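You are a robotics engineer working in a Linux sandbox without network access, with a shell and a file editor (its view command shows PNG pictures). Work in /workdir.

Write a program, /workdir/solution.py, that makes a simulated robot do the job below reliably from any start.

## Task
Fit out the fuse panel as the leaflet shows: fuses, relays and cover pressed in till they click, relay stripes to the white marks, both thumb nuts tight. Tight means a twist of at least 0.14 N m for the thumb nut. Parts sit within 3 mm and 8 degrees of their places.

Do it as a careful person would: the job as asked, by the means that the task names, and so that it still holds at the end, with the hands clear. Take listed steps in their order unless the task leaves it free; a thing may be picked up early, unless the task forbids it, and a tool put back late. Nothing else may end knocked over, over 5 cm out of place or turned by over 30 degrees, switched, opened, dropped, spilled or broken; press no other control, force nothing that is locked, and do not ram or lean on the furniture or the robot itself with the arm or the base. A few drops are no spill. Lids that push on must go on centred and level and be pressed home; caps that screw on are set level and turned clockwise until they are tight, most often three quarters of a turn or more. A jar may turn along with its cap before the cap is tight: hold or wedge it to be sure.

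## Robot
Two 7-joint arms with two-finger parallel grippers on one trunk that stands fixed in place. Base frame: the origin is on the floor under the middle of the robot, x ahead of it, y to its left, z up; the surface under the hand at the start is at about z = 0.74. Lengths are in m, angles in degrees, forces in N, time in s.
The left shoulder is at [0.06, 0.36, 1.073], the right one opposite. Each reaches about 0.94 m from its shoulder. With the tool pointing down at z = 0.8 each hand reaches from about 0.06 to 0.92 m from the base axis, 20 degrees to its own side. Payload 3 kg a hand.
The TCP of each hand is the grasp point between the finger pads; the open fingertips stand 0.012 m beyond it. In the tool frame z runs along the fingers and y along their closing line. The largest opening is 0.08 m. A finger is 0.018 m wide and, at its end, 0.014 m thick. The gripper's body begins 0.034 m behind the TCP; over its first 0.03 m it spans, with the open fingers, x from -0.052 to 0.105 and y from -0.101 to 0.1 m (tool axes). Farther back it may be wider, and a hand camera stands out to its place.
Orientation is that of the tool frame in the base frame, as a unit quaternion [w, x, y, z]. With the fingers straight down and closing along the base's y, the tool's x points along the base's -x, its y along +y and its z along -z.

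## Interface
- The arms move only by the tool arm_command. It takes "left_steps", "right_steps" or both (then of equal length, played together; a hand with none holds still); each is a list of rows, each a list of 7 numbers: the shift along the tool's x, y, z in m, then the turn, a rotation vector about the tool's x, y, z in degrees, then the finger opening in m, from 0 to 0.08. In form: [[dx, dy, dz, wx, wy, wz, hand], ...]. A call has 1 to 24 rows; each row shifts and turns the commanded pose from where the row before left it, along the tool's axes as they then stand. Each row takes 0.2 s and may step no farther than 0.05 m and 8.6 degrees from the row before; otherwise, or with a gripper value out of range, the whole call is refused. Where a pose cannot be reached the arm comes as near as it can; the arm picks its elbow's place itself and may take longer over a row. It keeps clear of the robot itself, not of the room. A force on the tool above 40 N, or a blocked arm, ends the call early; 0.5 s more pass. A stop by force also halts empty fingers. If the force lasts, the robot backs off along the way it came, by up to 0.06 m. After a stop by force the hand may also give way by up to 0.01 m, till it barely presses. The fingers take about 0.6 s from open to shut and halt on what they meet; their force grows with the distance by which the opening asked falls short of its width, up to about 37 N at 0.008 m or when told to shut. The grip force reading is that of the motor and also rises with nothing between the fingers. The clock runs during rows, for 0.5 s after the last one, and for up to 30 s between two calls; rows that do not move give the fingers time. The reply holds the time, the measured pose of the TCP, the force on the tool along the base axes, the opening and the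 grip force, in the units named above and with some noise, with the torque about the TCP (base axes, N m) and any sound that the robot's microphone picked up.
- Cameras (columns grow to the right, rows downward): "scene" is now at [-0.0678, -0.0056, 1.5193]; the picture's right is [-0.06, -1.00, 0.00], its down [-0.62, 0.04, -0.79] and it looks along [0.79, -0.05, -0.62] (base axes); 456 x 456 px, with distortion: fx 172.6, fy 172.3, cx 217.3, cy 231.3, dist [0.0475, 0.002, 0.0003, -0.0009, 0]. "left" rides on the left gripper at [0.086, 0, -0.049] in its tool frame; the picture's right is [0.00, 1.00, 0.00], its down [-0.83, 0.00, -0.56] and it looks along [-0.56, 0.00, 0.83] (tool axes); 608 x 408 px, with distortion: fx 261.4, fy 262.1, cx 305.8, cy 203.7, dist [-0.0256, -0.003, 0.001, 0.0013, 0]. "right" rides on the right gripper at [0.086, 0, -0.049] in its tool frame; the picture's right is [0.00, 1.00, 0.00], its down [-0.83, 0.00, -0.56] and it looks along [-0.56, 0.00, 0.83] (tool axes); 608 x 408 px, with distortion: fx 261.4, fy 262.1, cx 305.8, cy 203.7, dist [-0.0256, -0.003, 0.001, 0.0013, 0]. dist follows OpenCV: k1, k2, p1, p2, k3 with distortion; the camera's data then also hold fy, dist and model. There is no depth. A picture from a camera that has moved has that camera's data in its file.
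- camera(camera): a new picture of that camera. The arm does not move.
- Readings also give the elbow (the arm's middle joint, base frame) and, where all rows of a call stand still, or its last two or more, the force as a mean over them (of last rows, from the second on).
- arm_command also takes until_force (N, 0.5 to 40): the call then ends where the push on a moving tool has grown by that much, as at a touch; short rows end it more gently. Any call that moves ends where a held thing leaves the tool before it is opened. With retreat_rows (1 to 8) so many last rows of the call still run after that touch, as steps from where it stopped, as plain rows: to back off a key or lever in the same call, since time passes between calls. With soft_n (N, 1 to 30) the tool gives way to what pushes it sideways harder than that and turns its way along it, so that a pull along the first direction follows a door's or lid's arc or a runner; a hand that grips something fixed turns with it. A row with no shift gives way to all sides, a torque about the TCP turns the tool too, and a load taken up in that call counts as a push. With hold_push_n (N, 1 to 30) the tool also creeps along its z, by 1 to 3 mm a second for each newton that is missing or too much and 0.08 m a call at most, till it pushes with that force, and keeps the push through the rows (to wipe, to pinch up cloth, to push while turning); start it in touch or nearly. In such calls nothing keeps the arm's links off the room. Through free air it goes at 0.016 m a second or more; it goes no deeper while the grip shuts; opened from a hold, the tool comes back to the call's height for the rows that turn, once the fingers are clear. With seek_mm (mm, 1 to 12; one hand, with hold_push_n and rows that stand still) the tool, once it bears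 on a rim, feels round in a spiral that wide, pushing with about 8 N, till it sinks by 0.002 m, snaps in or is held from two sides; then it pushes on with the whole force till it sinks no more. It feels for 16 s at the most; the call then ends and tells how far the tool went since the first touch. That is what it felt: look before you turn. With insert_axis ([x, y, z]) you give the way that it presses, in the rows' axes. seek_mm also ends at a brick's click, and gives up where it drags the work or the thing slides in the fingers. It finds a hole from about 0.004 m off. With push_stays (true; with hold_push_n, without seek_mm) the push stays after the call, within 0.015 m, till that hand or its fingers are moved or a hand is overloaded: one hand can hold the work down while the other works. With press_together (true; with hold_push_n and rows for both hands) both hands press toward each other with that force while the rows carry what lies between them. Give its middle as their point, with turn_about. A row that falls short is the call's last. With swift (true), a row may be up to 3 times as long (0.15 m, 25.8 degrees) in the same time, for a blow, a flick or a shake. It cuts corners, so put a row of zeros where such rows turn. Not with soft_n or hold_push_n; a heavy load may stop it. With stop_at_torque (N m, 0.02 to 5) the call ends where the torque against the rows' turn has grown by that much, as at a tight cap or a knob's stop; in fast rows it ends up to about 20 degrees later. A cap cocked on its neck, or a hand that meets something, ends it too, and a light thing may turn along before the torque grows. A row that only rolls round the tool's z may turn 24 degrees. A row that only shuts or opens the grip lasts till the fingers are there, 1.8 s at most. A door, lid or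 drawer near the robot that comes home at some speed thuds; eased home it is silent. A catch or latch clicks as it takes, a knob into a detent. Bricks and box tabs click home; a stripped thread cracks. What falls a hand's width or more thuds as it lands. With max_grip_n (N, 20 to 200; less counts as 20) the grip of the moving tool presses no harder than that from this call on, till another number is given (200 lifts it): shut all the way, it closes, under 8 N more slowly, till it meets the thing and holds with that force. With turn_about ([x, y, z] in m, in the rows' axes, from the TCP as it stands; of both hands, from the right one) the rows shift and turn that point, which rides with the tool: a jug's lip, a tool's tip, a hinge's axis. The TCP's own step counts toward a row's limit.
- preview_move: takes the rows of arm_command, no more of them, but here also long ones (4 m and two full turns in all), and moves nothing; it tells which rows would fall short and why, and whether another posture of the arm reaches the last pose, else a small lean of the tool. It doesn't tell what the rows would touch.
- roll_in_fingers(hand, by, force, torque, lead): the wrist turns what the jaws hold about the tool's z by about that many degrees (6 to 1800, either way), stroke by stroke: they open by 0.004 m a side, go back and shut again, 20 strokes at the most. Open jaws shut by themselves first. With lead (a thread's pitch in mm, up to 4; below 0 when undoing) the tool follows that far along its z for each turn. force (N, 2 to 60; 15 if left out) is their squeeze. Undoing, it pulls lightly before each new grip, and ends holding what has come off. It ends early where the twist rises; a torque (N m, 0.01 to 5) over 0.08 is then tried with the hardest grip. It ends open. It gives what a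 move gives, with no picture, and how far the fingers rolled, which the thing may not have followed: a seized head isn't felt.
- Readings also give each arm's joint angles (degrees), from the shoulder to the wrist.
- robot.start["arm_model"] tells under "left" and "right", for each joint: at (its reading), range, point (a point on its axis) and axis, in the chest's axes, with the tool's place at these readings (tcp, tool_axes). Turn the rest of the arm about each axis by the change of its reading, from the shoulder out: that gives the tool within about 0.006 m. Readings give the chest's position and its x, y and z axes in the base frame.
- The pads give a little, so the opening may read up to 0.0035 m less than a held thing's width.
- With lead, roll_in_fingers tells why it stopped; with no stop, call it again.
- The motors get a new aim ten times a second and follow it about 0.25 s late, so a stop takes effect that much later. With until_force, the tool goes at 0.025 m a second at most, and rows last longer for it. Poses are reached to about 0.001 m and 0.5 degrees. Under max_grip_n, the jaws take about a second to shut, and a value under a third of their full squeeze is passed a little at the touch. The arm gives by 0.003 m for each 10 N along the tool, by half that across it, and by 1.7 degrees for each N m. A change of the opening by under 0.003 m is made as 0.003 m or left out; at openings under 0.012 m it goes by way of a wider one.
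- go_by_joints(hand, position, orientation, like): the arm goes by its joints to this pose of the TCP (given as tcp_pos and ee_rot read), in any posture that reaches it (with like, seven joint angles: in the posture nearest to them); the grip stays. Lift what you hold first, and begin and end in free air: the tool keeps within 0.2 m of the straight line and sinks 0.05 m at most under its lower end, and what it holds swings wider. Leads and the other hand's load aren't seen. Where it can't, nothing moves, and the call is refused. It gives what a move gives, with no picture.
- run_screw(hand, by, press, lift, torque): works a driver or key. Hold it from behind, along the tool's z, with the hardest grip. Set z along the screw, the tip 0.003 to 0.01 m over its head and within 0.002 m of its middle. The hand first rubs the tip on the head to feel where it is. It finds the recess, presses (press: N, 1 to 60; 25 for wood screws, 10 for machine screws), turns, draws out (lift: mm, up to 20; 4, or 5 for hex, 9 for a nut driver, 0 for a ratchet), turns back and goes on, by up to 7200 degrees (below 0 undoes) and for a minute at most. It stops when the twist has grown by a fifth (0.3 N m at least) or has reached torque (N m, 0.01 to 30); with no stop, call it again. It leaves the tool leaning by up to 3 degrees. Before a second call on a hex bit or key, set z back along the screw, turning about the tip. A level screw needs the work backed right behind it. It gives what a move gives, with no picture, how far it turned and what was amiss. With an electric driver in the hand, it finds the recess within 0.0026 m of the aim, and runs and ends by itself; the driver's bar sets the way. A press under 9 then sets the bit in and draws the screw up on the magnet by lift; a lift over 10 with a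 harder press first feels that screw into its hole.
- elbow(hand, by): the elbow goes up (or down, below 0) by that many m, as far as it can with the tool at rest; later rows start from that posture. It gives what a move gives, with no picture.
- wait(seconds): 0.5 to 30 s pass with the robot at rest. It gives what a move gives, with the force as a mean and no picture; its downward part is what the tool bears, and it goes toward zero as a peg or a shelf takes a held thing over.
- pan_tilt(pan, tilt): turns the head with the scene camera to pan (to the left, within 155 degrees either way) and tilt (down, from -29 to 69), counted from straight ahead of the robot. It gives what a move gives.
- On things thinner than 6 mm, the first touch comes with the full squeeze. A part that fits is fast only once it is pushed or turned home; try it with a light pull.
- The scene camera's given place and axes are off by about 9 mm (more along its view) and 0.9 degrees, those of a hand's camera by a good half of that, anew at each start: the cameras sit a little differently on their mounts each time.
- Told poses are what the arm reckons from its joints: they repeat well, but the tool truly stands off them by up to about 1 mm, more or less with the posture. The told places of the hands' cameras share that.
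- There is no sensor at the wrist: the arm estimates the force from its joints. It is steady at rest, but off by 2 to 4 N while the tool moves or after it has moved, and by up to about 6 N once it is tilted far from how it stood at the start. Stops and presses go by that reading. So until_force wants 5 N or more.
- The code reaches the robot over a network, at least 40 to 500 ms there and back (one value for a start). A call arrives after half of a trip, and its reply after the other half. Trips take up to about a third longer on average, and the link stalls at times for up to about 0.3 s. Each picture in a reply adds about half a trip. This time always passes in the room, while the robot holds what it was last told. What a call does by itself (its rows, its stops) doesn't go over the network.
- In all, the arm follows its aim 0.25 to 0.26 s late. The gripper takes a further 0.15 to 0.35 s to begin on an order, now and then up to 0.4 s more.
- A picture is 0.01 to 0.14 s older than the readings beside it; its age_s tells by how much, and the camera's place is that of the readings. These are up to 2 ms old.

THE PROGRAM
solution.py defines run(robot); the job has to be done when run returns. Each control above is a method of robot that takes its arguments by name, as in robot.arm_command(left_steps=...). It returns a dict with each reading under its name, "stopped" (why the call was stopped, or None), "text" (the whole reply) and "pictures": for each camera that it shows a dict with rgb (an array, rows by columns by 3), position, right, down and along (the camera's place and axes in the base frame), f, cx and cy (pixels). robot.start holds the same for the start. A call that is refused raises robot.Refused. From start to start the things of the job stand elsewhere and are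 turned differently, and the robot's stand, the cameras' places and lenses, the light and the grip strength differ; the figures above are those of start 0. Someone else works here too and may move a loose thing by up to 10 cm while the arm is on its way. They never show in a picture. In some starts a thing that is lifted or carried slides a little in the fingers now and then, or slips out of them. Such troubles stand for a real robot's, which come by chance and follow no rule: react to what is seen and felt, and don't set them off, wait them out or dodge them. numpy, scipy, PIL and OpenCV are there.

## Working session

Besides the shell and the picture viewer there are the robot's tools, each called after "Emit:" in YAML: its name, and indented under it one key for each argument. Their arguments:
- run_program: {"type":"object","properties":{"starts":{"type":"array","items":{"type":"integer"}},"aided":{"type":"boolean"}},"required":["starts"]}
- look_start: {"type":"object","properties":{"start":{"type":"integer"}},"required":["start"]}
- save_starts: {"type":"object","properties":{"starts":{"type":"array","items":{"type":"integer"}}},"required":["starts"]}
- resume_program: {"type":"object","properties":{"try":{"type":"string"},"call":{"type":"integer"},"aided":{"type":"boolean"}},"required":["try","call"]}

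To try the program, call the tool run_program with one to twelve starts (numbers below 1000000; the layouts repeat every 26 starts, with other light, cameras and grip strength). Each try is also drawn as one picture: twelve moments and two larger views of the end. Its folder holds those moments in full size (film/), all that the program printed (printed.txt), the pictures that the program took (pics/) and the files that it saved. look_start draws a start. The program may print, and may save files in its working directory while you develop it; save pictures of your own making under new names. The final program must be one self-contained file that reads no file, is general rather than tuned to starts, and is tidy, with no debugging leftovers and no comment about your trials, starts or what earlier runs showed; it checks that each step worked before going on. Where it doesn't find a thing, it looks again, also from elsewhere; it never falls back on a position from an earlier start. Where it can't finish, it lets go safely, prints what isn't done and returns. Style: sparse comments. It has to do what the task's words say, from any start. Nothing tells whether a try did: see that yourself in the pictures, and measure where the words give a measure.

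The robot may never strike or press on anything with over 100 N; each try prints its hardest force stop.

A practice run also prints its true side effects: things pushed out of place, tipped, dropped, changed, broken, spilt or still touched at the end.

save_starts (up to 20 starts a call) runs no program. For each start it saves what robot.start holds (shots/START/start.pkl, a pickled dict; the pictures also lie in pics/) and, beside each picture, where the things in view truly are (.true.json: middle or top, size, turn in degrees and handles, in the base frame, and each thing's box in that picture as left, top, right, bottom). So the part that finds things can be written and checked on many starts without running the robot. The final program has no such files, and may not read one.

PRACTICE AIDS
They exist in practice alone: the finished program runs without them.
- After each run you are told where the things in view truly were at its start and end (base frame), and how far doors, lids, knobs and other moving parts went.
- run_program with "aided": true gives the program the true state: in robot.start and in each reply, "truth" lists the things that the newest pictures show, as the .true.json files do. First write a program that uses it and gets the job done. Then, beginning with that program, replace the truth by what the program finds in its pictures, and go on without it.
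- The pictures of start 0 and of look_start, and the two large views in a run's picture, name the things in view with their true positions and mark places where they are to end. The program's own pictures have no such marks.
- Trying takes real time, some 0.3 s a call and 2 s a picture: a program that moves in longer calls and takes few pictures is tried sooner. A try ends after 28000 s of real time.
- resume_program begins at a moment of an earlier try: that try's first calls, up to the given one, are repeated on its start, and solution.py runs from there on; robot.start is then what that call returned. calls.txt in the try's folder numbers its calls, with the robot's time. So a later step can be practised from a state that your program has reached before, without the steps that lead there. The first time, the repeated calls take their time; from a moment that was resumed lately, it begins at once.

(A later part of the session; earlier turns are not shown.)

```bash
cd /workdir; cat src/f_*.py
```

```text
# ---------------------------------------------------------------- planning

class Seat:
    """A part's place on the panel: x, y, z of its body's middle, and its yaw.

    Heights over that: entry, where it first can touch the panel; mouth, below which it has found its way
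    in; proud, where the hand may let go. play: how far off it may be offered. All in mm.
    """

    def __init__(self, name, kind, place, yaw, entry, mouth, proud, play):
        self.name, self.kind = name, kind
        self.pose = shift(np.multiply(place, MM)) @ turn(Z, yaw) @ UPRIGHT
        self.entry, self.mouth, self.proud, self.play = entry * MM, mouth * MM, proud * MM, play * MM

    def bears(self, pose):
        """Whether a part at this pose in the panel's frame stands in the seat or in its mouth."""
        x, y, z = spot(pose) - spot(self.pose)
        sideways, upward = {'link': (2 * MM, 2.5 * MM), 'nut': (3.5 * MM, 13 * MM)}.get(self.kind.family, (0.01, 0.014))
        angle = apart(pose, self.pose @ self.kind.alike)[1].min()
        return np.hypot(x, y) < sideways and -0.01 < z < upward and angle < 15


# In the leaflet's order.
SEATS = [
    *[Seat(f'{colour} relay {i + 1}', RELAYS[colour], (*RELAY_SOCKETS[i], 44), 90, 10, 9.6, 0, 2)
      for i, colour in enumerate(('black', 'blue', 'black', 'brown'))],
    *[Seat(f'{colour} fuse {i + 1}', FUSES[colour], (*FUSE_SLOTS[i], 44.5), 90, 10.5, 10.8, 0, 2.3)
      for i, colour in enumerate(('green', 'yellow', 'orange', 'yellow', 'blue', 'green', 'red', 'yellow'))],
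    Seat('main link', MAIN_LINK, (*np.mean(STUDS, 0), 30.5), 0, 11, 7.8, 5, 1.4),
    *[Seat(f'thumb nut {i + 1}', THUMB_NUT, (*stud, 40.5), 0, 8, 10, 5, 1.4) for i, stud in enumerate(STUDS)],
    Seat('fuse cover', FUSE_COVER, (0, 0, 41), 90, 35, 4.8, 0, 2.3)]

BODY_CLOUD = np.vstack([HAND.skin(0.016), WRIST.skin(0.06)])
PAD = grid(np.r_[-7.5:8:3], [0], np.r_[-4.5:12:1]) * MM
LEANS = np.vstack([downward(0, np.arange(-42, 21, 2)), downward() @ turn(X, [-22, -11, 11, 22])])
HOVER = 0.045
EASY_GRIP, HOPELESS = 1.8, -20
Grasp = collections.namedtuple('Grasp', 'score arm tool opening load grip askew')


def finger_cloud(opening):
    return np.vstack([finger_boxes(opening).skin(0.01), finger_tips(opening).skin(0.0036)])


def grasps(part, face, half, askew):
    """Tool poses that put the pads on a pair of the part's faces."""
    target, tools = part.pose @ face, []
    line = target[:3, 1]
    lines = [line, unit(line * [1, 1, 0])][:1 + (abs(line[2]) > 0.08)]
    offsets = {'nut': [0], 'link': [0, 8, -8], 'cover': [22, -22, 60, -60]}.get(
        part.kind.family, [0, 5, -5] if askew else [0, 2.5, -2.5, 5, -5, 8.5, -8.5, 10.5, -10.5])
    bites = [-4, 2, 5, 9.3] if askew else [-12, -9, -6, -3, 0, 2, 4, 5.5, 7, 8.2, 9.3]
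    if part.kind is MAIN_LINK:
        bites = [5.5, 9.3]
    if askew:
        skews = span(45, 15) if part.kind.family in ('fuse', 'relay') else [0]
        lines = [(turn(Z, heading(line) + skew) @ turn(Y, slant))[:3, 0] for skew, slant in grid(skews, [0, -7, 7])]
    for closing in [side * line for line in lines for side in (1, -1)]:
        down = unit(closing * closing[2] - Z)
        base = frame(np.c_[np.cross(closing, down), closing, down], spot(target))
        local = inverse(base) @ target
        square = (np.degrees(np.arctan2(local[2, 0], local[0, 0])) + 45) % 90 - 45
        pitches = [square] + [pitch for pitch in range(-40, 21, 10) if abs(pitch - square) > 4]
        pitch, along, bite = grid([-42, -30, -15, 0, 14, 23] if askew else pitches, offsets, bites).T
        depth = (8 - bite) * MM - np.abs(local[2, :3]) @ half
        tools.append(base @ shift(np.c_[along * MM, 0 * along, depth]) @ turn(Y, -pitch) @ shift(-8 * MM * Z))
    return np.vstack(tools)


def kept_above(tools, floor, opening):
    """The tool poses with their fingertips raised to the floor, each only once."""
    sunk = np.maximum(floor - carry(tools, finger_tips(opening).corners().reshape(-1, 3))[..., 2].min(1), 0)
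    down = unit(tools[:, :3, 1] * tools[:, 2:3, 1] - Z)
    tools = shift(sunk[:, None] * down / down[:, 2:]) @ tools
    return tools[np.unique(np.round(tools[:, :3] * [50, 50, 50, 1000]).reshape(-1, 12), True, axis=0)[1]]


def pad_areas(tools, target, half):
    """In mm2, how much of the box's faces the worse-placed pad meets."""
    margins = half - np.abs(carry(inverse(target) @ tools[:, None], PAD + np.reshape([1, -1], (2, 1, 1)) * half[1] * Y))
    return 3 * (ramp(margins[..., 0], -MM, MM) * ramp(margins[..., 2], -MM, MM)).sum(2).min(1)


def end_on(held):
    """Whether a pad bears on the end that goes in; blades can bite into it and cling."""
    return np.abs(held[..., 1, 2]) > 0.5


def squared(held, face):
    """The part's pose in the tool's frame once the jaws have centred it."""
    target = held @ face
    line = target[:3, 1] * np.sign(target[1, 1])
    return frame((spin(np.cross(line, Y)) @ target)[:3, :3], spot(target) * [1, 0, 1]) @ inverse(face)


def best_lean(kind, held):
    """For loads: how far they are left from lying properly, in degrees, and the lean of the tool for that."""
    misfit = degrees_from(-((LEANS[:, None] @ held)[..., 2, :3] @ kind.downs.T).min(-1))
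    return misfit.min(0), LEANS[misfit.argmin(0)]


def handover(load, margin=0.0):
    """The taking hand's pose in the giving hand's frame, to hold the load by its head; None if it can't."""
    kind, axis = load.kind, load.pose[:3, 2]
    angle = degrees_from(axis[2])
    if angle < 84 or abs(axis[1]) > 0.15 or (axis[0] < 0 and angle < 170) or kind is MAIN_LINK:
        return None
    across = unit(np.cross(axis, Y))
    head = frame(np.c_[across, np.cross(axis, across), axis], spot(load.pose) - kind.half[2] * axis)
    if kind is THUMB_NUT:
        return head @ turn(Z, 90) @ shift(-2 * MM * Z) if angle > 170 else None
    if kind.family != 'relay' and abs(load.pose[1, 1]) < 0.9:
        return None
    takers = head @ shift(-np.outer([3, 4, 5], Z) * MM) @ turn(Y, -max(98 - angle, 0))
    gaps = (finger_boxes(load.width) + finger_tips(load.width)).gaps(takers, finger_cloud(load.width + 0.006))
    return takers[np.argmax(gaps > min(2 * MM, gaps.max() - 1e-6))] if gaps.max() > 1.2 * MM + margin else None


class Planner:
    def __init__(self, bench, arms):
        self.bench, self.arms = bench, arms

    def room(self, tools, opening, without=None, load=None):
        """For each tool pose, the least gap between the hand, with its load, and the things on the table."""
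        obstacles, table = self.bench.obstacles(without), self.bench.table
        fingers = finger_cloud(opening)
        if load is not None:
            fingers = np.vstack([fingers, load.boxes.skin(0.015)])
        lowest = [carry(tools, cloud)[..., 2].min(1) - table for cloud in (fingers, BODY_CLOUD)]
        return np.min([obstacles.gaps(tools, fingers, 0.03), obstacles.gaps(tools, BODY_CLOUD, 0.035) - 4 * MM,
                       np.maximum(5 * lowest[0], lowest[0]), lowest[1] - 3 * MM], 0)

    def seating(self, arm, load, seat, margin=-1.5 * MM):
        """The load's pose at its seat, turned to suit the arm; None if this grip can't put it there."""
        kind = load.kind
        if degrees_from(load.pose[2, 2]) > (4 if kind is THUMB_NUT else 16):
            return None
        if abs(spot(load.pose)[0] - kind.off_centre) > 0.012 or kind.family == 'fuse' and abs(load.pose[1, 1]) < 0.9:
            return None
        places = self.bench.panel @ seat.pose @ kind.alike
        tools = shift(seat.proud * Z) @ places @ inverse(load.pose)
        postures, strain = arm.chain.solve(tools)
        if kind is THUMB_NUT:
            strain += [0.05 * abs(arm.free_roll(posture)[0] - 10) for posture in postures]
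        strain[np.minimum(self.room(tools, load.width), self.room(tools, load.width + 0.008)) < margin] = np.inf
        best = strain.argmin()
        return places[best] if np.isfinite(strain[best]) else None

    def stance(self, seat):
        """An arm and the pose in which it would hold a part in the seat."""
        kind, place = seat.kind, self.bench.panel @ seat.pose
        load = Part(kind, shift([kind.off_centre, 0, kind.half[2] + 3 * MM]), width=2 * kind.half[1])
        for arm in sorted(self.arms, key=lambda arm: -arm.sign * spot(place)[1]):
            if (seating := self.seating(arm, load, seat, -np.inf)) is not None:
                return arm, seating @ inverse(load.pose)
        raise Setback('it is out of reach')

    def can_finish(self, arm, load, seat):
        """Whether the load can go to its seat from this grip, at once or by way of the other hand."""
        if self.seating(arm, load, seat, -0.3 * MM) is not None:
            return True
        taker = handover(load)
        other = self.arms[arm is self.arms[0]]
        return taker is not None and self.seating(
            other, Part(load.kind, inverse(taker) @ load.pose, width=load.width), seat) is not None

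    def assess(self, part, grip, tools, failed, askew):
        """Those of the tool poses that will do for this grip, as grasps for either arm."""
        kind, (face, half), options = part.kind, grip, []
        floor = self.bench.table - 0.5 * MM if kind is MAIN_LINK else self.bench.floor(spot(part.pose)) + 1.8 * MM
        tools = kept_above(tools, floor, 2 * half[1] + 0.014)
        areas, held = pad_areas(tools, part.pose @ face, half), inverse(tools) @ part.pose
        x, y, z = np.moveaxis(np.abs(carry(held, kind.shape.boxes.skin(0.004))), -1, 0)
        widths = np.where(kind is THUMB_NUT, 2 * half[1], 2 * (y * (x < 0.011) * (z < 0.0126)).max(1))
        skews = degrees_from(np.abs((held @ face)[:, 1, 1]))
        keep = (areas > 16) & (widths < 2 * half[1] + (5 + 0.7 * skews) * MM)
        tools, areas, held, widths, skews = (a[keep] for a in (tools, areas, held, widths, skews))
        rooms = np.empty((3, len(tools)))
        for width in np.unique(np.round(widths, 3)):
            alike = np.round(widths, 3) == width
            rooms[:, alike] = [self.room(tools[alike], width + 2 * gap, part) / MM for gap in (0.007, 0.003, 0)]
        rooms = np.minimum(rooms[:2], rooms[2])
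        usable = np.flatnonzero(rooms.max(0) > np.clip(rooms.max(initial=-99) - 1.5, -9, -3))
        if not len(usable):
            return options
        ease = 0.4 * np.minimum(rooms, 4) + np.minimum(rooms, 0) + [[0.6], [0]]
        scores = (ease.max(0) + 0.6 * np.log2(np.minimum(areas, 160) / 25) - degrees_from(-tools[:, 2, 2]) / 40
                  - skews / 40 - 15 * np.abs(spot(held)[:, 0] - kind.off_centre) - best_lean(kind, held)[0] / 25
                  - end_on(held) * (0.6 + 0.7 * spot(face).any()))
        for pose in failed:
            distance, angle = apart(tools, pose)
            scores -= 1.5 * (distance < 0.02) * (angle < 25)
        _, first, group = np.unique(np.round(8 * tools[usable, :3, 1:3]).reshape(-1, 6), True, True, axis=0)
        for arm in self.arms:
            totals = scores[usable] - 0.4 * arm.chain.solve(tools[usable[first]])[1][group.ravel()]
            for i in np.argsort(-totals)[:min(np.isfinite(totals).sum(), 600)]:
                total, i = totals[i], usable[i]
                load = Part(kind, held[i], width=widths[i]) if askew else Part(
                    kind, squared(held[i], face), width=2 * half[1])
                options.append(Grasp(total, arm, tools[i], widths[i] + (0.014, 0.006)[ease[:, i].argmax()], load,
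                                     grip, askew))
        return options

    def options(self, part, failed, askew):
        """Ways to pick the part up, square to its faces or askew; the best first."""
        options = [option for grip in part.kind.grips if abs((part.pose @ grip[0])[2, 1]) < 0.6
                   for option in self.assess(part, grip, grasps(part, *grip, askew), failed, askew)]
        return sorted(options, key=lambda option: -option.score)

    def varied(self, part, options, failed):
        """The grasps together with chance variants of the best ones; the best first."""
        chance, tip = np.random.default_rng(0), shift(0.01 * Z)
        for spread in (1, 0.6, 0.4):
            options = sorted(options, key=lambda option: -option.score)
            for grip in part.kind.grips:
                leaders = [option for option in options if option.grip is grip][:16]
                if leaders and leaders[0].score > options[0].score - 2.5:
                    steps = spread * chance.normal(size=(250, 6)) * [0.0025, 0.001, 0.0015, 0.05, 0.06, 0.1]
                    tools = np.resize([option.tool for option in leaders], (250, 4, 4)) @ tip
                    tools = tools @ shift(steps[:, :3]) @ spin(steps[:, 3:]) @ inverse(tip)
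                    options += self.assess(part, grip, tools, failed, True)
        return sorted(options, key=lambda option: -option.score)

    @staticmethod
    def reachable(grasp):
        return np.isfinite(grasp.arm.chain.solve(np.array([grasp.tool @ shift(-HOVER * Z), grasp.tool]))[1]).all()

    def grasp(self, part, seat=None, failed=()):
        """The best way to pick the part up, if possible one that leads on to the seat; None if there is none."""
        square = self.options(part, failed, False)
        best = next(filter(self.reachable, square[:60]), None)
        if best is None or best.score < EASY_GRIP:
            best = next(filter(self.reachable, self.varied(
                part, square + self.options(part, failed, True), failed)[:100]), best)
        onward = (option for option in square if seat and best and option.score > best.score - 2.2
                  and (option.load.pose[2, 2] > 0.95 or handover(option.load, 2 * MM) is not None))
        return next((option for option in itertools.islice(onward, 40)
                     if self.reachable(option) and self.can_finish(option.arm, option.load, seat)), best)

    def grip_ease(self, part):
        grasp = self.grasp(part)
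        return min(grasp.score, EASY_GRIP) if grasp else HOPELESS

    def crowded(self, part):
        """Whether the parts that go in before it would leave too little room to pick this one up."""
        bench = copy.copy(self.bench)
        turn_comes = max(i for i, seat in enumerate(SEATS) if seat.kind is part.kind)
        bench.fitted = [Part(seat.kind, bench.panel @ seat.pose) for seat in SEATS[:turn_comes]]
        if all(other.boxes.clearance(spot(part.pose)) > 0.125 for other in bench.fitted):
            return False
        later = Planner(bench, self.arms).grip_ease(part)
        return later < 0 or later < self.grip_ease(part) - 0.5

    def blocker(self, part):
        """A loose neighbour that is in the way of gripping the part and can be moved."""
        bench, ease = copy.copy(self.bench), self.grip_ease(part)
        for other in self.bench.loose:
            if other is not part and other.kind is not MAIN_LINK and other.boxes.clearance(spot(part.pose)) < 0.11:
                bench.loose = [thing for thing in self.bench.loose if thing is not other]
                if min(Planner(bench, self.arms).grip_ease(part), self.grip_ease(other)) > ease + 0.8:
                    return other

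    def slide(self, part, ease, failed=()):
        """A free way along the table that leaves the part easier to grip, with an arm and a fingertip hold for it."""
        obstacles, cloud, bench = self.bench.obstacles(part), part.boxes.skin(0.005), copy.copy(self.bench)
        bench.loose = [other for other in bench.loose if other is not part]
        paths = shift(turn(Z, np.arange(0, 360, 15))[:, None, :3, 0] * np.arange(0, 0.081, 0.005)[:, None])
        gaps = obstacles.gaps(paths.reshape(-1, 4, 4), cloud).reshape(paths.shape[:2])
        free = np.minimum.accumulate(gaps, 1) > min(gaps[0, 0], 0) - 2.5 * MM
        ways, gaps = (a[:, 3::2][free[:, 3::2]] for a in (spot(paths), gaps))
        promise = gaps - 0.1 * length(ways) - 0.4 * np.maximum(length((spot(part.pose) + ways)[:, :2]) - 0.8, 0)
        holds, tried, best = self.fingertip_holds(part), [], None
        for way in ways[np.argsort(-promise)]:
            if any(unit(way) @ unit(other) > 0.8 for other in failed) or any(length(way - w) < 0.009 for w in tried):
                continue
            for arm, tool in holds:
                moved = shift(np.outer([0.5, 1], way)) @ tool
                if self.room(moved, 0, part).min() > 0 and np.isfinite(arm.chain.solve(moved)[1]).all():
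                    tried.append(way)
                    new_ease = Planner(bench, self.arms).grip_ease(Part(part.kind, shift(way) @ part.pose))
                    if new_ease > ease + 0.8 or ease < -5 and best is None:
                        ease, best = new_ease - 0.6, (way, arm, tool)
                    break
            if len(tried) == 10 or ease > EASY_GRIP - 0.8:
                break
        return best

    def fingertip_holds(self, part):
        """Arms and poses in which their shut fingertips bear on the part's top; the best first."""
        up = np.abs(part.pose[2, :3]).argmax()
        top = spot(part.pose) + part.pose[:3, up] * np.sign(part.pose[2, up]) * part.kind.half[up]
        yaw, pitch, roll = grid(range(0, 360, 15), [0, -15, 15, -30, 30, -42], span(30.5, 15)).T
        tools = downward(yaw, pitch) @ turn(X, roll)
        tips = carry(tools, finger_tips(0).corners().reshape(-1, 3))
        lowest = tips[..., 2:] < tips[..., 2:].min(1, keepdims=True) + 0.5 * MM
        tools = shift(top - (tips * lowest).sum(1) / lowest.sum(1)) @ tools
        room = self.room(tools, 0, part)
        tools, room, holds = tools[room > 0], room[room > 0], []
        for arm in self.arms * bool(len(tools)):
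            strain = np.maximum(*(arm.chain.solve(shift(height * Z) @ tools)[1] for height in (-0.005, HOVER)))
            costs = 0.4 * strain + degrees_from(-tools[:, 2, 2]) / 40 - np.minimum(room / MM, 6) / 3
            holds += [(cost, arm, tool) for cost, tool in zip(costs, tools) if np.isfinite(cost)]
        return [hold[1:] for hold in sorted(holds, key=lambda hold: hold[0])[:60]]

    def siding(self, arm, failed):
        """A tool pose that puts the load down in the clear, lying the way that is easiest to take up."""
        load = arm.load
        lean = best_lean(load.kind, load.pose[None])[1][0]
        cloud = load.boxes.skin(0.015)
        lowest = carry(lean, np.vstack([cloud, finger_cloud(load.width + 0.02), BODY_CLOUD]))[:, 2].min()
        x, y, yaw = grid(np.r_[0.40:0.55:0.02], span(0.4, 0.02), range(0, 360, 30)).T
        tools = shift(np.c_[x, y, 0 * x + self.bench.table + MM - lowest]) @ turn(Z, yaw) @ lean
        costs = 4 * np.hypot(3 * (x - 0.46), y) - 60 * self.bench.obstacles().gaps(tools, cloud)
        costs += (tools @ load.pose)[:, 0, 2] + sum(10 * (apart(tools, pose)[0] < 0.07) for pose in failed)
        best = np.argsort(costs)
        tools, costs = (a[np.r_[best[:40], best[40:1000:16]]] for a in (tools, costs))
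        postures, strain = arm.chain.solve(tools)
        costs += 0.4 * strain + 10 * (self.room(tools, load.width + 0.02) < 0)
        return tools[costs.argmin()]

    def lookouts(self, point, distance):
        """An arm and two poses from which its camera sees the point well, from different sides."""
        yaw, pitch = grid(range(0, 360, 30), [0, -22, 12, 26]).T
        fixtures, best = self.bench.fixtures(), (np.inf, None, None)
        ring = point + grid([-0.015, 0.015], [-0.015, 0.015], [0.005])
        for arm in self.arms:
            tools = aimed(arm, point, distance, yaw, pitch)
            postures, strain = arm.chain.solve(tools)
            eyes = spot(tools @ arm.camera.mount)
            hidden = np.array([fixtures.hide(ring, eye).any(0).mean() for eye in eyes])
            costs = np.where(self.room(tools, 0.08) > 0.015, 0.5 * strain + np.abs(pitch) / 40 + 2 * hidden, np.inf)
            rays = unit(eyes - point)
            pairs = costs + costs[:, None] + np.abs(degrees_from(rays @ rays.T) - 55) / 10
            pairs += 0.02 * np.abs(postures - arm.joints).sum(1)[:, None]
            order = list(np.unravel_index(pairs.argmin(), pairs.shape))
            if pairs.min() < best[0]:
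                best = pairs.min(), arm, tools[order]
        if best[1] is None:
            raise Setback('it is out of reach')
        return best[1:]

    def clear_swing(self, arm, postures):
        """Whether the hand stays clear while the joints go evenly from each posture to the next."""
        path = np.vstack([np.linspace(a, b, int(np.abs(b - a).max() / 0.06) + 4)
                          for a, b in itertools.pairwise(postures)])
        return self.room(arm.chain.forward(path)[0], arm.width, load=arm.load).min() > 0.018


def aimed(arm, point, distance, yaw, pitch):
    """The tool pose that has the point in the middle of the camera's picture."""
    camera = downward(yaw, pitch) @ arm.camera.mount
    return shift(point - distance * camera[..., :3, 2] - spot(camera)) @ downward(yaw, pitch)
```

```bash
cd /workdir; sed -n 1,290p src/g_*.py
```

```text
# ---------------------------------------------------------------- the job

TABLE = 0.74
CRUISE = 0.88
FINGERTIP = 12.3 * MM
HOME = 2.5 * MM  # how far the top of a seated part may feel off its height
GIVE = 0.7 * MM  # of the arm, for each newton
NUT_WIDTH = 19.5 * MM
NUT_CORNERS = 0.85 * MM  # the jaws open by over this much on their way from its flats to its corners
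THREAD = 2200  # degrees that run a nut down its stud, with some to spare
MEETING = np.array([0.48, 0, 0.87])
# Camera shots for the left arm, mirrored for the right: x, y, distance, yaw, pitch.
WIDE_SHOTS = [[(0.54, 0.14, 0.36, 0, -20), (0.62, 0.42, 0.36, 0, -20), (0.76, 0.27, 0.33, -90, -25)],
              [(0.42, 0.12, 0.32, -40, -15), (0.50, 0.45, 0.34, 30, -15), (0.80, 0.42, 0.32, -20, -10)],
              [(0.40, 0.30, 0.34, -90, -25), (0.66, 0.55, 0.34, 60, -15), (0.78, 0.10, 0.32, -70, -20)]]
PANEL_SHOTS = [(0.26, -100, 8), (0.28, -150, -30), (0.26, 10, 8)]
NUDGES = np.array([(0, 0, 0), (1, 0, 0), (-1, 0, 0), (0, 0.6, 0), (0, -0.6, 0), (2, 0, 0), (-2, 0, 0),
                   (0.5, 0.6, 0), (-0.5, -0.6, 0), (0.5, -0.6, 0), (-0.5, 0.6, 0)])


class Job:
    def __init__(self, robot):
        state, self.sounds = dict(robot.start), set()
        self.arms = [Arm(robot, side, state, self.sounds) for side in ('left', 'right')]
        self.bench = Bench(None, TABLE)
        self.planner = Planner(self.bench, self.arms)
        self.todo, self.surveys = list(SEATS), 0
        self.failed_grips, self.failed_sidings, self.drags = [], [], []

    def other(self, arm):
        return self.arms[arm is self.arms[0]]

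    # -------- moving

    def travel(self, arm, goal):
        """Through free air, by way of greater heights and the parking place if need be."""
        def lifted(pose, level):
            return shift(max(level - spot(pose)[2], 0) * Z) @ pose

        distance, angle = apart(arm.pose, goal)
        if distance < 0.03 and angle < 12:
            return self.go(arm, goal)
        for start, end, detour in ((0, 0, 0), (CRUISE, 0, 0), (0, CRUISE, 0), (CRUISE, CRUISE, 0),
                                   (CRUISE, CRUISE + 0.06, 0), (CRUISE, CRUISE, 1), (CRUISE + 0.06, CRUISE + 0.06, 1)):
            first, stops = lifted(arm.pose, start), [self.parking(arm)] * detour + [lifted(goal, end)]
            postures, strain = arm.chain.solve(np.array(stops))
            setting_out = arm.chain.descend(first[None], arm.joints[None], 8)[0]
            if np.isfinite(strain).all() and self.planner.clear_swing(arm, np.vstack([setting_out, postures])):
                self.go(arm, first)
                if all(arm.swing(stop, posture) for stop, posture in zip(stops, postures)):
                    return self.go(arm, goal)
                self.check_load(arm)
                arm.chain.refused += [goal] * (detour and start > CRUISE)
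        raise Setback('no free way for the arm')

    def go(self, arm, goal):
        """Straight through free air; slowly and by feel if that is downward."""
        wary = {'until_force': 15} if spot(goal)[2] < arm.height - 5 * MM else {}
        stopped = apart(arm.pose, goal)[0] > 2 * MM and arm.move(goal, **wary)
        self.check_load(arm)
        if stopped:
            raise Setback('the hand met something on its way')

    def check_load(self, arm):
        if arm.load and not arm.holds():
            guess = arm.pose @ arm.load.pose
            guess[2, 3] = self.bench.floor(spot(guess)) + 0.028
            self.bench.loose.append(Part(arm.load.kind, guess))
            arm.load = None
            raise Setback('it slipped out of the fingers')

    @staticmethod
    def parking(arm):
        return shift([0.42, 0.42 * arm.sign, 1.02]) @ downward()

    def park(self, arm):
        if apart(arm.pose, self.parking(arm))[0] > 0.01:
            self.travel(arm, self.parking(arm))

    def bring(self, arm, goal):
        self.park(self.other(arm))
        self.travel(arm, goal)

    # -------- looking

    def shoot(self, shots):
        """Pictures from those of the shots (point, distance, yaw, pitch) that the arms can get to."""
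        views = []
        for arm in self.arms:
            for point, distance, yaw, pitch in shots(arm.sign):
                with contextlib.suppress(Setback):
                    self.bring(arm, aimed(arm, np.array(point), distance, yaw * arm.sign, pitch))
                    views.append(arm.look())
        return views

    def survey(self):
        """Look the table over, from other places each time, and take stock."""
        bench, shots = self.bench, WIDE_SHOTS[self.surveys % len(WIDE_SHOTS)]
        self.surveys += 1
        if bench.panel is not None and shots is not WIDE_SHOTS[0]:
            shots = shots + WIDE_SHOTS[0]
        for arm in self.arms:
            arm.grip(0.08)
        views = self.shoot(lambda side: [((x, y * side, TABLE), *rest) for x, y, *rest in shots])
        panel = bench.panel
        if panel is None:
            for arm in self.arms:
                arm.camera.balance(views)
            panel, clarity = Overhead(views, TABLE, cell=0.005).locate(PANEL_MARKS, 0, span(40, 2.5))
            if clarity < 0.2:
                raise Setback('the panel was not found')
        views += self.shoot(lambda side: [(carry(panel, [0.05, -0.03, 0.02]), *shot) for shot in PANEL_SHOTS])
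        if bench.panel is None:
            bench.panel = calibrate(views, panel)
            bench.table = bench.panel[2, 3]
        bench.find_stands(views)
        bench.take_stock(views, [seat.kind for seat in self.todo])

    def inspect(self, part):
        """A close look from two sides; the part as it is found there or nearby, else None."""
        bench, kind = self.bench, part.kind
        for _ in range(3):
            distance = 0.25 if kind is FUSE_COVER or part.merit == 0 else 0.175
            arm, poses = self.planner.lookouts(spot(part.pose), distance)
            views = []
            for pose in poses:
                self.bring(arm, pose)
                if arm.width < 0.07:
                    arm.grip(0.08)
                views.append(arm.look())
            bench.forget(part)
            seen = bench.identify(views, kind, part.pose)
            if part.merit >= LIKELY and apart(seen.pose, part.pose)[0] < 4 * MM:
                seen.merit += 0.2  # it bears out what was known
            if seen.merit < LIKELY or bench.known(seen):
                overhead = Overhead(views, bench.table, bench.leaflet, centre=spot(part.pose), half=(0.2, 0.2))
                things = bench.search(views, overhead, kind, 1, bench.fixtures())
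                seen = max((thing for thing in things if not bench.known(thing)), key=lambda thing: thing.merit,
                           default=seen)
                if seen.merit < LIKELY or bench.known(seen):
                    return None
            if part.merit and apart(seen.pose, part.pose)[0] < 0.025:
                bench.loose.append(seen)
                return seen
            part = seen

    def find(self, kind):
        """A part of the kind, first any that is on the panel or has got away; looks round if one is missing."""
        bench, needed = self.bench, sum(seat.kind is kind for seat in self.todo)
        for surveys in range(4):
            for part in sorted(bench.of_kind(kind), key=lambda p: (not bench.raised(p), p.merit > 0, -p.merit)):
                with contextlib.suppress(Setback):
                    if (surveys or len(bench.of_kind(kind)) >= needed) and (seen := self.inspect(part)):
                        return seen
            if surveys < 3:
                self.survey()
        raise Missing

    def measure(self, arm, trust=0.25):
        """See how the load sits in the fingers."""
        view = arm.look()
        self.check_load(arm)
        seen = find_held(view, arm.load, trust)
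        if seen.merit > 0.1:
            arm.load = seen
        return view

    # -------- handling

    def take(self, part, seat=None):
        """The arm that holds the part squarely; None if the part or a neighbour had to be moved first."""
        grasp = self.planner.grasp(part, seat, self.failed_grips)
        score = grasp.score if grasp else HOPELESS
        if score < 0 and (blocker := self.planner.blocker(part)):
            return self.put_aside(blocker)
        in_vain = [way for start, way in self.drags if length(start - spot(part.pose)) < 6 * MM]
        if score < 0.5 - 3 * len(in_vain) and (plan := self.planner.slide(part, score, in_vain)):
            return self.drag(part, *plan)
        if grasp is None:
            raise Setback('there is no room to grip it')
        arm = self.pick(part, grasp)
        return self.lay_down(arm) if grasp.askew else arm

    def drag(self, part, way, arm, tool):
        """Slide the part along under the fingertips."""
        self.drags.append((spot(part.pose), way))
        self.bring(arm, shift(HOVER * Z) @ tool)
        arm.grip(0)
        self.go(arm, shift(0.014 * Z) @ tool)
        arm.rise(-0.02, step=0.003, until_force=6)
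        arm.rise(-0.003)
        arm.move(shift(way) @ arm.pose, step=0.004, until_force=18)
        part.pose = shift((spot(arm.pose) - spot(tool)) * [1, 1, 0]) @ part.pose
        arm.rise(HOVER)

    def reach_down(self, arm, tool, part):
        """Fingers down around the part, a little to one side or another if they land on something."""
        asides = tool @ shift(np.array([X, -X, Y, -Y]) * 2.2 * MM)
        for goal in [tool, *asides[np.argsort(-self.planner.room(asides, arm.opening, part))[:3]]]:
            if goal is not tool:
                arm.move(goal @ shift((spot(inverse(goal) @ arm.pose)[2] - 0.005) * Z))
            if not arm.move(goal, step=0.004, until_force=8):
                arm.move(goal)
            if abs(spot(inverse(goal) @ arm.pose)[2]) < 3.5 * MM:
                return True
        return False

    def pick(self, part, grasp):
        bench, arm, tool = self.bench, grasp.arm, grasp.tool
        self.failed_grips.append(tool)
        self.bring(arm, tool @ shift(-HOVER * Z))
        arm.grip(grasp.opening)
        seen = follow(arm.look(), part, bench.fixtures(), bench.handicap(part))
        if seen is None:
            raise Setback('it has moved')
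        tool = shift(spot(seen.pose) - spot(part.pose)) @ tool
        self.go(arm, tool @ shift(-0.025 * Z))
        if not self.reach_down(arm, tool, part):
            self.go(arm, tool @ shift(-HOVER * Z))
            raise Setback('the fingers met something on their way down')
        held = shift((spot(inverse(arm.pose) @ tool)) * [1, 0, 1]) @ grasp.load.pose
        arm.grip(0, max_grip_n=20 if end_on(held) else 200)
        if not 0.6 * grasp.load.width < arm.width < grasp.load.width + 5 * MM:
            arm.grip(grasp.opening)
            self.go(arm, tool @ shift(-HOVER * Z))
            part.merit = 0
            raise Setback('the jaws missed it')
        bench.forget(part)
        arm.load = Part(part.kind, held, width=arm.width + MM)
        if arm.rise(0.014, step=0.004, until_force=25) and arm.holds():
            self.release(arm, grasp.opening - arm.width)
            raise Setback('it is stuck')
        self.go(arm, shift(0.02 * Z) @ arm.pose @ shift(-0.02 * Z))
        self.failed_grips.pop()
        return arm

    def release(self, arm, clearance, height=0.05):
        """Let go and draw back; the part counts as loose till it is known to be fitted."""
        load, arm.load = arm.load, None
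        part = Part(load.kind, arm.pose @ load.pose, SURE)
        self.bench.loose.append(part)
        arm.grip(load.width + clearance)
        arm.rise(height, step=0.015)
        return part

    def lay_down(self, arm):
        tool = self.planner.siding(arm, self.failed_sidings)
        self.failed_sidings.append(tool)
        self.bring(arm, shift(0.05 * Z) @ tool)
        self.go(arm, shift(0.012 * Z) @ tool)
        arm.move(tool, step=0.003, until_force=7)
        self.failed_sidings.pop()
        self.check_load(arm)
        self.release(arm, 0.02)

    def hand_over(self, giver):
        """The two hands meet in a V with the load at its foot; the other one takes the head."""
        taker, relative = self.other(giver), handover(giver.load)
        spread = degrees_from(relative[2, 2])
        stance = turn(X, -giver.sign * (spread / 2 - 4)) @ downward(-90 * giver.sign)
        self.bring(giver, shift(MEETING + (spread - 98) * 0.8 * MM * Z) @ stance)
        self.measure(giver)
        relative = handover(giver.load)
        if relative is None:
            return giver
        goal, load = giver.pose @ relative, giver.load
        taker.grip(load.width + 0.018)
        self.travel(taker, goal @ shift(-0.07 * Z))
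        try:
            self.go(taker, goal @ shift(-0.018 * Z))
            taker.move(goal, step=0.004, until_force=8)
            self.check_load(giver)
            if apart(taker.pose, goal)[0] > 3 * MM:
                raise Setback('the hands did not meet')
            held = inverse(taker.pose) @ giver.pose @ load.pose
            taker.grip(0, max_grip_n=200)
            if abs(taker.width + MM - load.width) > 4 * MM:
                raise Setback('the other hand missed it')
        except Setback:
            taker.grip(load.width + 0.018)
            taker.move(goal @ shift(-0.08 * Z))
            raise
        held[1, 3] = 0
        giver.load, taker.load = None, Part(load.kind, held, width=taker.width + MM)
        giver.grip(load.width + 0.016)
        giver.move(giver.pose @ shift(-0.08 * Z))
        self.park(giver)
        self.measure(taker)
```

```bash
cd /workdir; sed -n 290,540p src/g_*.py
```

```text
        self.measure(taker)
        return taker

    # -------- fitting

    def way_left(self, arm, seat):
        return (arm.pose @ arm.load.pose - self.bench.panel @ seat.pose)[2, 3]

    def offers(self, arm, seat):
        """Lower the load onto its seat, feeling about; yields at each touch in its mouth."""
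        bench = self.bench
        for nudge in NUDGES * seat.play:
            seating = self.planner.seating(arm, arm.load, seat)
            if seating is None:
                raise Setback('it sits badly in the fingers')
            self.bring(arm, shift((seat.entry + 0.016) * Z) @ seating @ inverse(arm.load.pose))
            view = self.measure(arm)
            if apart(seating, arm.pose @ arm.load.pose)[1] > 10:
                continue
            offset = panel_offset(view, bench.panel, bench.fixtures() + arm.load.boxes.at(view.tool))
            home = shift(offset) @ seating @ inverse(arm.load.pose) @ shift(nudge)
            if not arm.settle(shift((seat.entry + 0.004) * Z) @ home):
                arm.rise(-seat.entry - 0.006, step=0.003, until_force=7)
            self.check_load(arm)
            if self.way_left(arm, seat) < seat.mouth:
                yield
            if arm.rise(0.02, step=0.004, until_force=25) and arm.holds():
                self.release(arm, 0.009)
                raise Setback('it is stuck')
        raise Setback('it did not go onto its seat')

    def prod(self, arm, seat, force=0):
        """Feel for the part with shut fingertips and press it; how far it stands off the height of its place."""
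        top = self.bench.panel @ seat.pose @ shift(-seat.kind.half[2] * Z)
        tool = shift(spot(top) + FINGERTIP * Z) @ downward(heading(-arm.pose[:3, 0]))
        arm.grip(0)
        self.go(arm, shift(0.016 * Z) @ tool)
        arm.rise(-0.027, step=0.003, until_force=8)
        if force and arm.height > spot(tool)[2] - 2 * MM:
            arm.move(shift(-(0.006 + GIVE * force) * Z) @ tool, step=0.002, until_force=force)
        height = arm.height - spot(tool)[2]
        arm.rise(0.05)
        return height

    def press_home(self, arm, seat):
        """A relay has to click, for on its side it is just as tall; other parts may pass by their height."""
        height = self.prod(arm, seat, 0 if seat.kind is MAIN_LINK else 34)
        if 'click' not in self.sounds and (seat.kind.family == 'relay' or abs(height) > HOME):
            raise Setback('it did not go home')

    def press_in(self, arm, seat):
        def pressed(force):
            """Whether it clicks, or at least goes on in."""
            if 'click' not in self.sounds:
                arm.rise(-0.011 - GIVE * force, step=0.002, until_force=force)
            if 'click' not in self.sounds:
                self.measure(arm, trust=0.12)
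            return 'click' in self.sounds or self.way_left(arm, seat) < 0.65 * seat.mouth

        self.sounds.discard('click')
        for _ in self.offers(arm, seat):
            if pressed(24) and pressed(34):
                break
        part = self.release(arm, 0.009)
        if 'click' not in self.sounds:
            self.press_home(arm, seat)
        return part

    def lay_link(self, arm, seat):
        next(self.offers(arm, seat))
        part = self.release(arm, 0.012, 0.035)
        self.press_home(arm, seat)
        return part

    def screw_on(self, arm, seat):
        """Turn the nut onto its stud till it stands a light pull, then run it down."""
        for _ in self.offers(arm, seat):
            centre = spot(arm.load.pose)
            axis = carry(arm.pose, centre)
            arm.roll(min(arm.free_roll(arm.joints)[1], 270), 12, hold_push_n=5, turn_about=[*centre[:2], 0])
            self.check_load(arm)
            start = arm.height
            arm.rise(0.009, step=0.002, until_force=7)
            if arm.height - start < 5 * MM:
                part = self.release(arm, 0.008, 0)
                self.screw_down(arm, seat, axis)
                return part

    def screw_down(self, arm, seat, axis):
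        """Long strokes with a light grip, which slips on a seated nut; then the full grip, till that slips too."""
        def take_hold(squeeze, degrees):
            """A fresh hold with room to turn; how far the wrist can go."""
            arm.roll(-min(arm.free_roll(arm.joints)[0], degrees + 5), 22)
            arm.move(shift(centre) @ downward(heading(-arm.pose[:3, 0])))
            arm.grip(0, max_grip_n=squeeze)
            if abs(arm.width - NUT_WIDTH) > 4 * MM:
                arm.grip(NUT_WIDTH + 0.009)
                arm.rise(0.04)
                raise Setback('the nut is not on its stud')
            return min(arm.free_roll(arm.joints)[1], degrees)

        def stroke():
            room, start = take_hold(24, 280), arm.pose
            arm.roll(room, 14)
            arm.grip(NUT_WIDTH + 0.009)
            return (heading((inverse(start) @ arm.pose)[:3, 0]) + 10) % 360 - 10

        def tighten():
            """Whether the nut stands so firm that its corners prise the jaws apart."""
            room, narrowest, prised = take_hold(200, 120), arm.width, False
            while room > 0 and not prised:
                arm.roll(4, 4)
                room, narrowest = room - 4, min(narrowest, arm.width)
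                prised = arm.width > narrowest + NUT_CORNERS
            arm.grip(NUT_WIDTH + 0.009)
            return prised

        centre = np.r_[axis[:2], spot(self.bench.panel @ seat.pose)[2] + 7 * MM]
        turned = 0
        for _ in range(20):
            turned += stroke()
            if turned > THREAD and all(tighten() for _ in range(2)):
                arm.rise(0.04)
                if abs(self.prod(arm, seat)) < HOME:
                    return
                arm.grip(NUT_WIDTH + 0.009)
        raise Setback('it did not screw down tight')

    def stand_over(self, seat):
        arm, tool = self.planner.stance(seat)
        self.bring(arm, shift(HOVER * Z) @ tool)
        return arm

    def finish(self, seat):
        """Press or screw home a part that is thought to stand on its seat already; whether that worked."""
        bench = self.bench
        for part in bench.of_kind(seat.kind):
            if seat.bears(inverse(bench.panel) @ part.pose):
                with contextlib.suppress(Setback):
                    arm = self.stand_over(seat)
                    if seat.kind is THUMB_NUT:
                        self.prod(arm, seat)
                        arm.grip(NUT_WIDTH + 0.009)
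                        self.screw_down(arm, seat, spot(bench.panel @ seat.pose))
                    else:
                        self.press_home(arm, seat)
                    bench.forget(part)
                    return True
        return False

    def fit(self, seat):
        if self.finish(seat):
            return True
        planner, part = self.planner, self.find(seat.kind)
        if self.finish(seat):
            return True
        if seat.kind in (MAIN_LINK, FUSE_COVER) and not self.recheck():
            return False
        arm = self.take(part, seat)
        if arm is None:
            return False
        if planner.seating(arm, arm.load, seat) is None and planner.can_finish(arm, arm.load, seat):
            arm = self.hand_over(arm)
        if planner.seating(arm, arm.load, seat) is None:
            self.lay_down(arm)
            return False
        fitting = {MAIN_LINK: self.lay_link, THUMB_NUT: self.screw_on}.get(seat.kind, self.press_in)
        self.bench.forget(fitting(arm, seat))
        return True

    def recheck(self):
        """Press the fitted relays and fuses again, since a knock can lift them unheard; whether all are home."""
        bench, count = self.bench, len(self.todo)
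        covered = any(map(bench.raised, bench.of_kind(FUSE_COVER)))
        for seat in SEATS:
            if seat not in self.todo and seat.kind.family in ('fuse', 'relay') and not covered:
                with contextlib.suppress(Setback):
                    height = self.prod(self.stand_over(seat), seat, 34)
                    if abs(height) > HOME:
                        self.todo.append(seat)
                    if height > HOME:
                        bench.loose.append(Part(seat.kind, bench.panel @ seat.pose))
        self.sounds.clear()
        self.take_note()
        return len(self.todo) == count

    def take_note(self):
        self.todo.sort(key=SEATS.index)
        self.bench.fitted = [Part(seat.kind, self.bench.panel @ seat.pose) for seat in SEATS if seat not in self.todo]

    def fit_next(self):
        if 'pop' in self.sounds:
            self.recheck()
        if not self.fit(self.todo[0]):
            return False
        self.todo, self.failed_grips, self.failed_sidings = self.todo[1:], [], []
        self.sounds.discard('click')
        self.take_note()
        return True

    def put_aside(self, part):
        if (part := self.inspect(part)) and (arm := self.take(part)):
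            self.lay_down(arm)

    def make_room(self):
        """Move a part that could not be reached later; whether there is none left."""
        part = next(filter(self.planner.crowded, self.bench.loose), None)
        if part:
            self.put_aside(part)
        return part is None

    def stand_down(self):
        """Put down what is held and take the hands away."""
        for arm in sorted(self.arms, key=lambda arm: arm.load is not None):
            for _ in range(3):
                with contextlib.suppress(Setback):
                    self.check_load(arm)
                    if arm.load:
                        self.lay_down(arm)
                with contextlib.suppress(Setback):
                    self.park(arm)

    def persist(self, step, attempts):
        """Try the step till it reports success."""
        for _ in range(attempts):
            try:
                if step() is not False:
                    return True
            except Setback:
                self.stand_down()
        return False

    def carry_out(self):
        if not self.persist(self.survey, 3):
            return
        self.persist(self.make_room, 14)
        for _ in range(2 * len(SEATS)):
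            if not self.todo or not self.persist(self.fit_next, 20):
                return


def run(robot):
    job = Job(robot)
    with contextlib.suppress(Missing):
        job.carry_out()
    job.stand_down()
    print('Not done: ' + ', '.join(seat.name for seat in job.todo) if job.todo else 'The panel is fitted out.')
```

```bash
cd /workdir; ls runs | tail -30; ls runs/037_start147 runs/037_start147/pics | head -30; cat dev/slot.py dev/poses.py dev/py dev/build.sh dev/drop.py dev/mont.py; cat dev/t21.py
```

```text
033_start117
033_start120
033_start126
033_start137
034_start20
034_start3
034_start9
035_start0
035_start20
035_start24
035_start7
035_start8
036_start130
036_start131
036_start132
036_start133
036_start134
036_start135
036_start136
036_start138
036_start163
037_start139
037_start140
037_start141
037_start142
037_start143
037_start144
037_start145
037_start146
037_start147
runs/037_start147:
calls.txt
film
film.png
pics
printed.txt
solution.py

runs/037_start147/pics:
000_left.json
000_left.png
000_right.json
000_right.png
000_scene.json
000_scene.png
007_left.json
007_left.png
011_left.json
011_left.png
014_left.json
014_left.png
019_right.json
019_right.png
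023_right.json
023_right.png
027_right.json
027_right.png
032_left.json
032_left.png
035_left.json
"""slot.py run x y z from to [half]: crops of one place from all hand pictures, with a seated fuse's top drawn"""
import sys,glob,json,cv2,numpy as np,re
run=sys.argv[1]; c=np.array(list(map(float,sys.argv[2:5]))); a,b=map(int,sys.argv[5:7]); half=float(sys.argv[7]) if len(sys.argv)>7 else .035
out=[]
for f in sorted(glob.glob(f'/workdir/runs/{run}/pics/*t.png'),key=lambda f:int(f.split('/')[-1].split('_')[0])):
    n=int(f.split('/')[-1].split('_')[0])
    if not a<=n<=b: continue
    j=json.load(open(f[:-4]+'.json')); R=np.array([j['right'],j['down'],j['along']]); p=np.array(j['position'])
    def pr(P):
        q=(np.atleast_2d(P)-p)@R.T; uv=q[:,:2]/q[:,2:]; r2=(uv**2).sum(1,keepdims=True); d=j['dist']
        return uv*(1+d[0]*r2+d[1]*r2**2)*j['f']+[j['cx'],j['cy']],q[:,2]
    uv,z=pr(c); uv=uv[0]
    if z[0]<.03 or z[0]>.33 or not(5<uv[0]<603 and 5<uv[1]<403): continue
    s=90/(half*j['f']/z[0]); M=np.array([[-s,0,90+s*uv[0]],[0,-s,90+s*uv[1]]])
    im=cv2.warpAffine(cv2.imread(f),M,(180,180),flags=cv2.INTER_CUBIC); im=np.clip(im*1.4,0,255).astype(np.uint8)
    cv2.putText(im,f.split('/')[-1][:-4],(2,12),0,.42,(255,0,255),1); out.append(im)
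while len(out)%8: out.append(np.zeros_like(out[0]))
cv2.imwrite('/workdir/tmp/s.png',np.vstack([np.hstack(out[i:i+8]) for i in range(0,len(out),8)])); print(len(out))
"""poses.py run from: tool pose at each picture"""
import sys,json,glob,numpy as np
sys.path.insert(0,'/workdir')
from final_036 import *
mount=frame(np.c_[[0,1,0],[-.8268,0,-.5625],[-.5625,0,.8268]],[.086,0,-.049])
for f in sorted(glob.glob(f'/workdir/runs/{sys.argv[1]}/pics/*t.json'),key=lambda f:int(f.split('/')[-1].split('_')[0])):
    n=int(f.split('/')[-1].split('_')[0])
    if n<int(sys.argv[2]): continue
    j=json.load(open(f)); cam=frame(np.c_[j['right'],j['down'],j['along']],j['position']); tool=cam@inverse(mount)
    look=spot(cam)+cam[:3,2]*(.75-spot(cam)[2])/cam[2,2]
    print(f.split('/')[-1][:-5],spot(tool).round(3),'yaw',round(heading(-tool[:3,0])),'tilt',round(degrees_from(-tool[2,2])),'looks at',look[:2].round(3))
#!/bin/sh
PYTHONPATH=/workdir/dev:$PYTHONPATH exec python3 "$@"
cd /workdir; (cat src/*.py; echo "_SUBSET = ${1:-range(16)}"; cat dev/hooks.py dev/log.py) > solution.py; python3 -m pyflakes solution.py 2>/dev/null | head; python3 -c "import solution"

_settle = Arm.settle; _dropped = set()
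def _settle2(s, goal, **o):
    seat = _LOG.job.todo[0]
    if seat.name in _dropped: return _settle(s, goal, **o)
    _dropped.add(seat.name); mode = (len(_dropped) + int(_LOG.start['left_tcp_pos'][0] * 1e4)) % 3
    if mode: s.move(shift((0.004, 0.006, 0.0)[mode] * Z) @ goal, step=0.006)
    _LOG.note('!! FORCED DROP', mode)
    s.grip(s.load.width + 0.008); s.rise(0.03); s.grip(0)
    return True
Arm.settle = _settle2
import sys,cv2,numpy as np
out,cols,scale=sys.argv[1],int(sys.argv[2]),float(sys.argv[3])
ims=[]
for f in sys.argv[4:]:
    im=cv2.imread(f)
    if '/pics/' in f and 'scene' not in f: im=im[::-1,::-1].copy()
    im=cv2.resize(im,None,fx=scale,fy=scale,interpolation=cv2.INTER_CUBIC if scale>=1 else cv2.INTER_AREA)
    cv2.putText(im,f.split('/')[-1][:-4],(3,14),0,0.5,(255,0,255),1)
    ims.append(im)
h=max(i.shape[0] for i in ims);w=max(i.shape[1] for i in ims)
ims=[cv2.copyMakeBorder(i,0,h-i.shape[0],0,w-i.shape[1],0) for i in ims]
while len(ims)%cols: ims.append(np.zeros_like(ims[0]))
cv2.imwrite(out,np.vstack([np.hstack(ims[i:i+cols]) for i in range(0,len(ims),cols)]))
"""prod heights against the truth"""
from data import *
import re,collections
pat=sys.argv[1] if len(sys.argv)>1 else '0[23]*'
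for f in sorted(glob.glob(f'/workdir/runs/{pat}/trace.txt')):
    run=f.split('/')[-2]; L=open(f).read().split('\n'); row=[]; cs=None
    for i,l in enumerate(L):
        m=re.match(r'\[(\d+)\] >> prod (\w+) (.*?)( 34| 0)?$',l)
        if not m or not re.search(r'fuse \d|relay',m[3]): continue
        r=next((re.match(r'\[(\d+)\] << prod  = (\S+)',x) for x in L[i+1:i+12] if '<< prod' in x),None)
        if not r or r[2] in('True','False'): continue
        try: cs=cs or calls(run)
        except Exception: break
        c=cs[int(r[1])-1]; p=np.array(c[m[2]+'_tcp_pos']); ts=[t for t in c.get('truth',[]) if np.hypot(*(np.array(t['centre'][:2])-p[:2]))<.008]
        row.append(f"{m[2][0]}{m[3].split()[1][0].upper()}{m[3][-1]} {float(r[2])*1e3:.1f}"+(f"({ts[0]['foot_top_z'][1]*1e3-796:.0f},{ts[0]['tilt']})" if ts else ''))
    if row: print(run,' '.join(row))
```

```bash
cd /workdir; ls runs/037_start147/pics | tr '\n' ' ' | sed 's/[0-9]*_[a-z]*.json //g' | cut -c1-6000; echo; ls runs/037_start139/pics | grep png | tail -12; ls runs/037_start145/pics | grep png | tail -12
```

```text
000_left.png 000_right.png 000_scene.png 007_left.png 011_left.png 014_left.png 019_right.png 023_right.png 027_right.png 032_left.png 035_left.png 039_left.png 044_right.png 047_right.png 051_right.png 056_left.png 060_left.png 067_left.png 082_left.png 085_left.png 089_left.png 092_left.png 1001_right.png 1004_right.png 1007_right.png 1011_right.png 1014_right.png 1018_left.png 1021_left.png 1024_left.png 1028_right.png 1031_right.png 1034_right.png 1037_right.png 1040_right.png 1044_right.png 1054_right.png 106_right.png 109_right.png 1141_left.png 1144_left.png 1147_left.png 114_right.png 1150_left.png 1153_left.png 1157_right.png 1160_right.png 1163_right.png 1166_right.png 1169_right.png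 1173_left.png 1176_left.png 1180_left.png 1184_right.png 1187_right.png 1190_right.png 1196_left.png 1199_left.png 1202_left.png 1206_right.png 1209_right.png 1212_right.png 1216_left.png 1219_left.png 1222_left.png 1226_right.png 1229_right.png 1232_right.png 1239_left.png 123_right.png 1242_left.png 1245_left.png 1248_left.png 1251_left.png 1254_left.png 1258_right.png 1261_right.png 1264_right.png 1267_right.png 1270_right.png 1273_right.png 1277_left.png 1280_left.png 1283_left.png 1287_right.png 1290_right.png 1293_right.png 135_left.png 139_left.png 151_right.png 154_right.png 159_right.png 168_right.png 179_left.png 184_left.png 195_right.png 199_right.png 203_right.png 221_right.png 232_left.png 236_left.png 248_right.png 251_right.png 255_right.png 272_right.png 276_right.png 280_right.png 291_right.png 302_left.png 306_left.png 317_left.png 320_left.png 324_left.png 334_left.png 344_right.png 348_right.png 360_left.png 363_left.png 367_left.png 378_left.png 388_right.png 392_right.png 404_left.png 407_left.png 411_left.png 429_left.png 439_right.png 443_right.png 455_left.png 458_left.png 463_left.png 473_left.png 484_right.png 488_right.png 499_left.png 502_left.png 508_right.png 517_right.png 527_left.png 532_left.png 543_left.png 548_left.png 564_left.png 568_left.png 574_left.png 593_left.png 596_left.png 601_right.png 611_right.png 621_left.png 625_left.png 635_left.png 638_left.png 644_left.png 660_left.png 663_left.png 667_left.png 676_left.png 687_right.png 691_right.png 702_left.png 705_left.png 709_left.png 719_left.png 730_right.png 734_right.png 744_right.png 747_right.png 827_right.png 838_right.png 841_right.png 844_right.png 847_right.png 927_right.png 937_right.png 951_right.png 954_right.png 958_right.png 970_right.png 973_right.png 979_left.png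 982_left.png 985_left.png 988_left.png 991_left.png 994_left.png 998_right.png 

798_right.png
809_left.png
812_left.png
816_left.png
825_left.png
836_right.png
840_right.png
850_right.png
853_right.png
933_right.png
938_right.png
941_right.png
910_right.png
920_right.png
923_right.png
927_right.png
944_left.png
947_left.png
952_left.png
963_left.png
973_right.png
977_right.png
988_left.png
991_left.png
```

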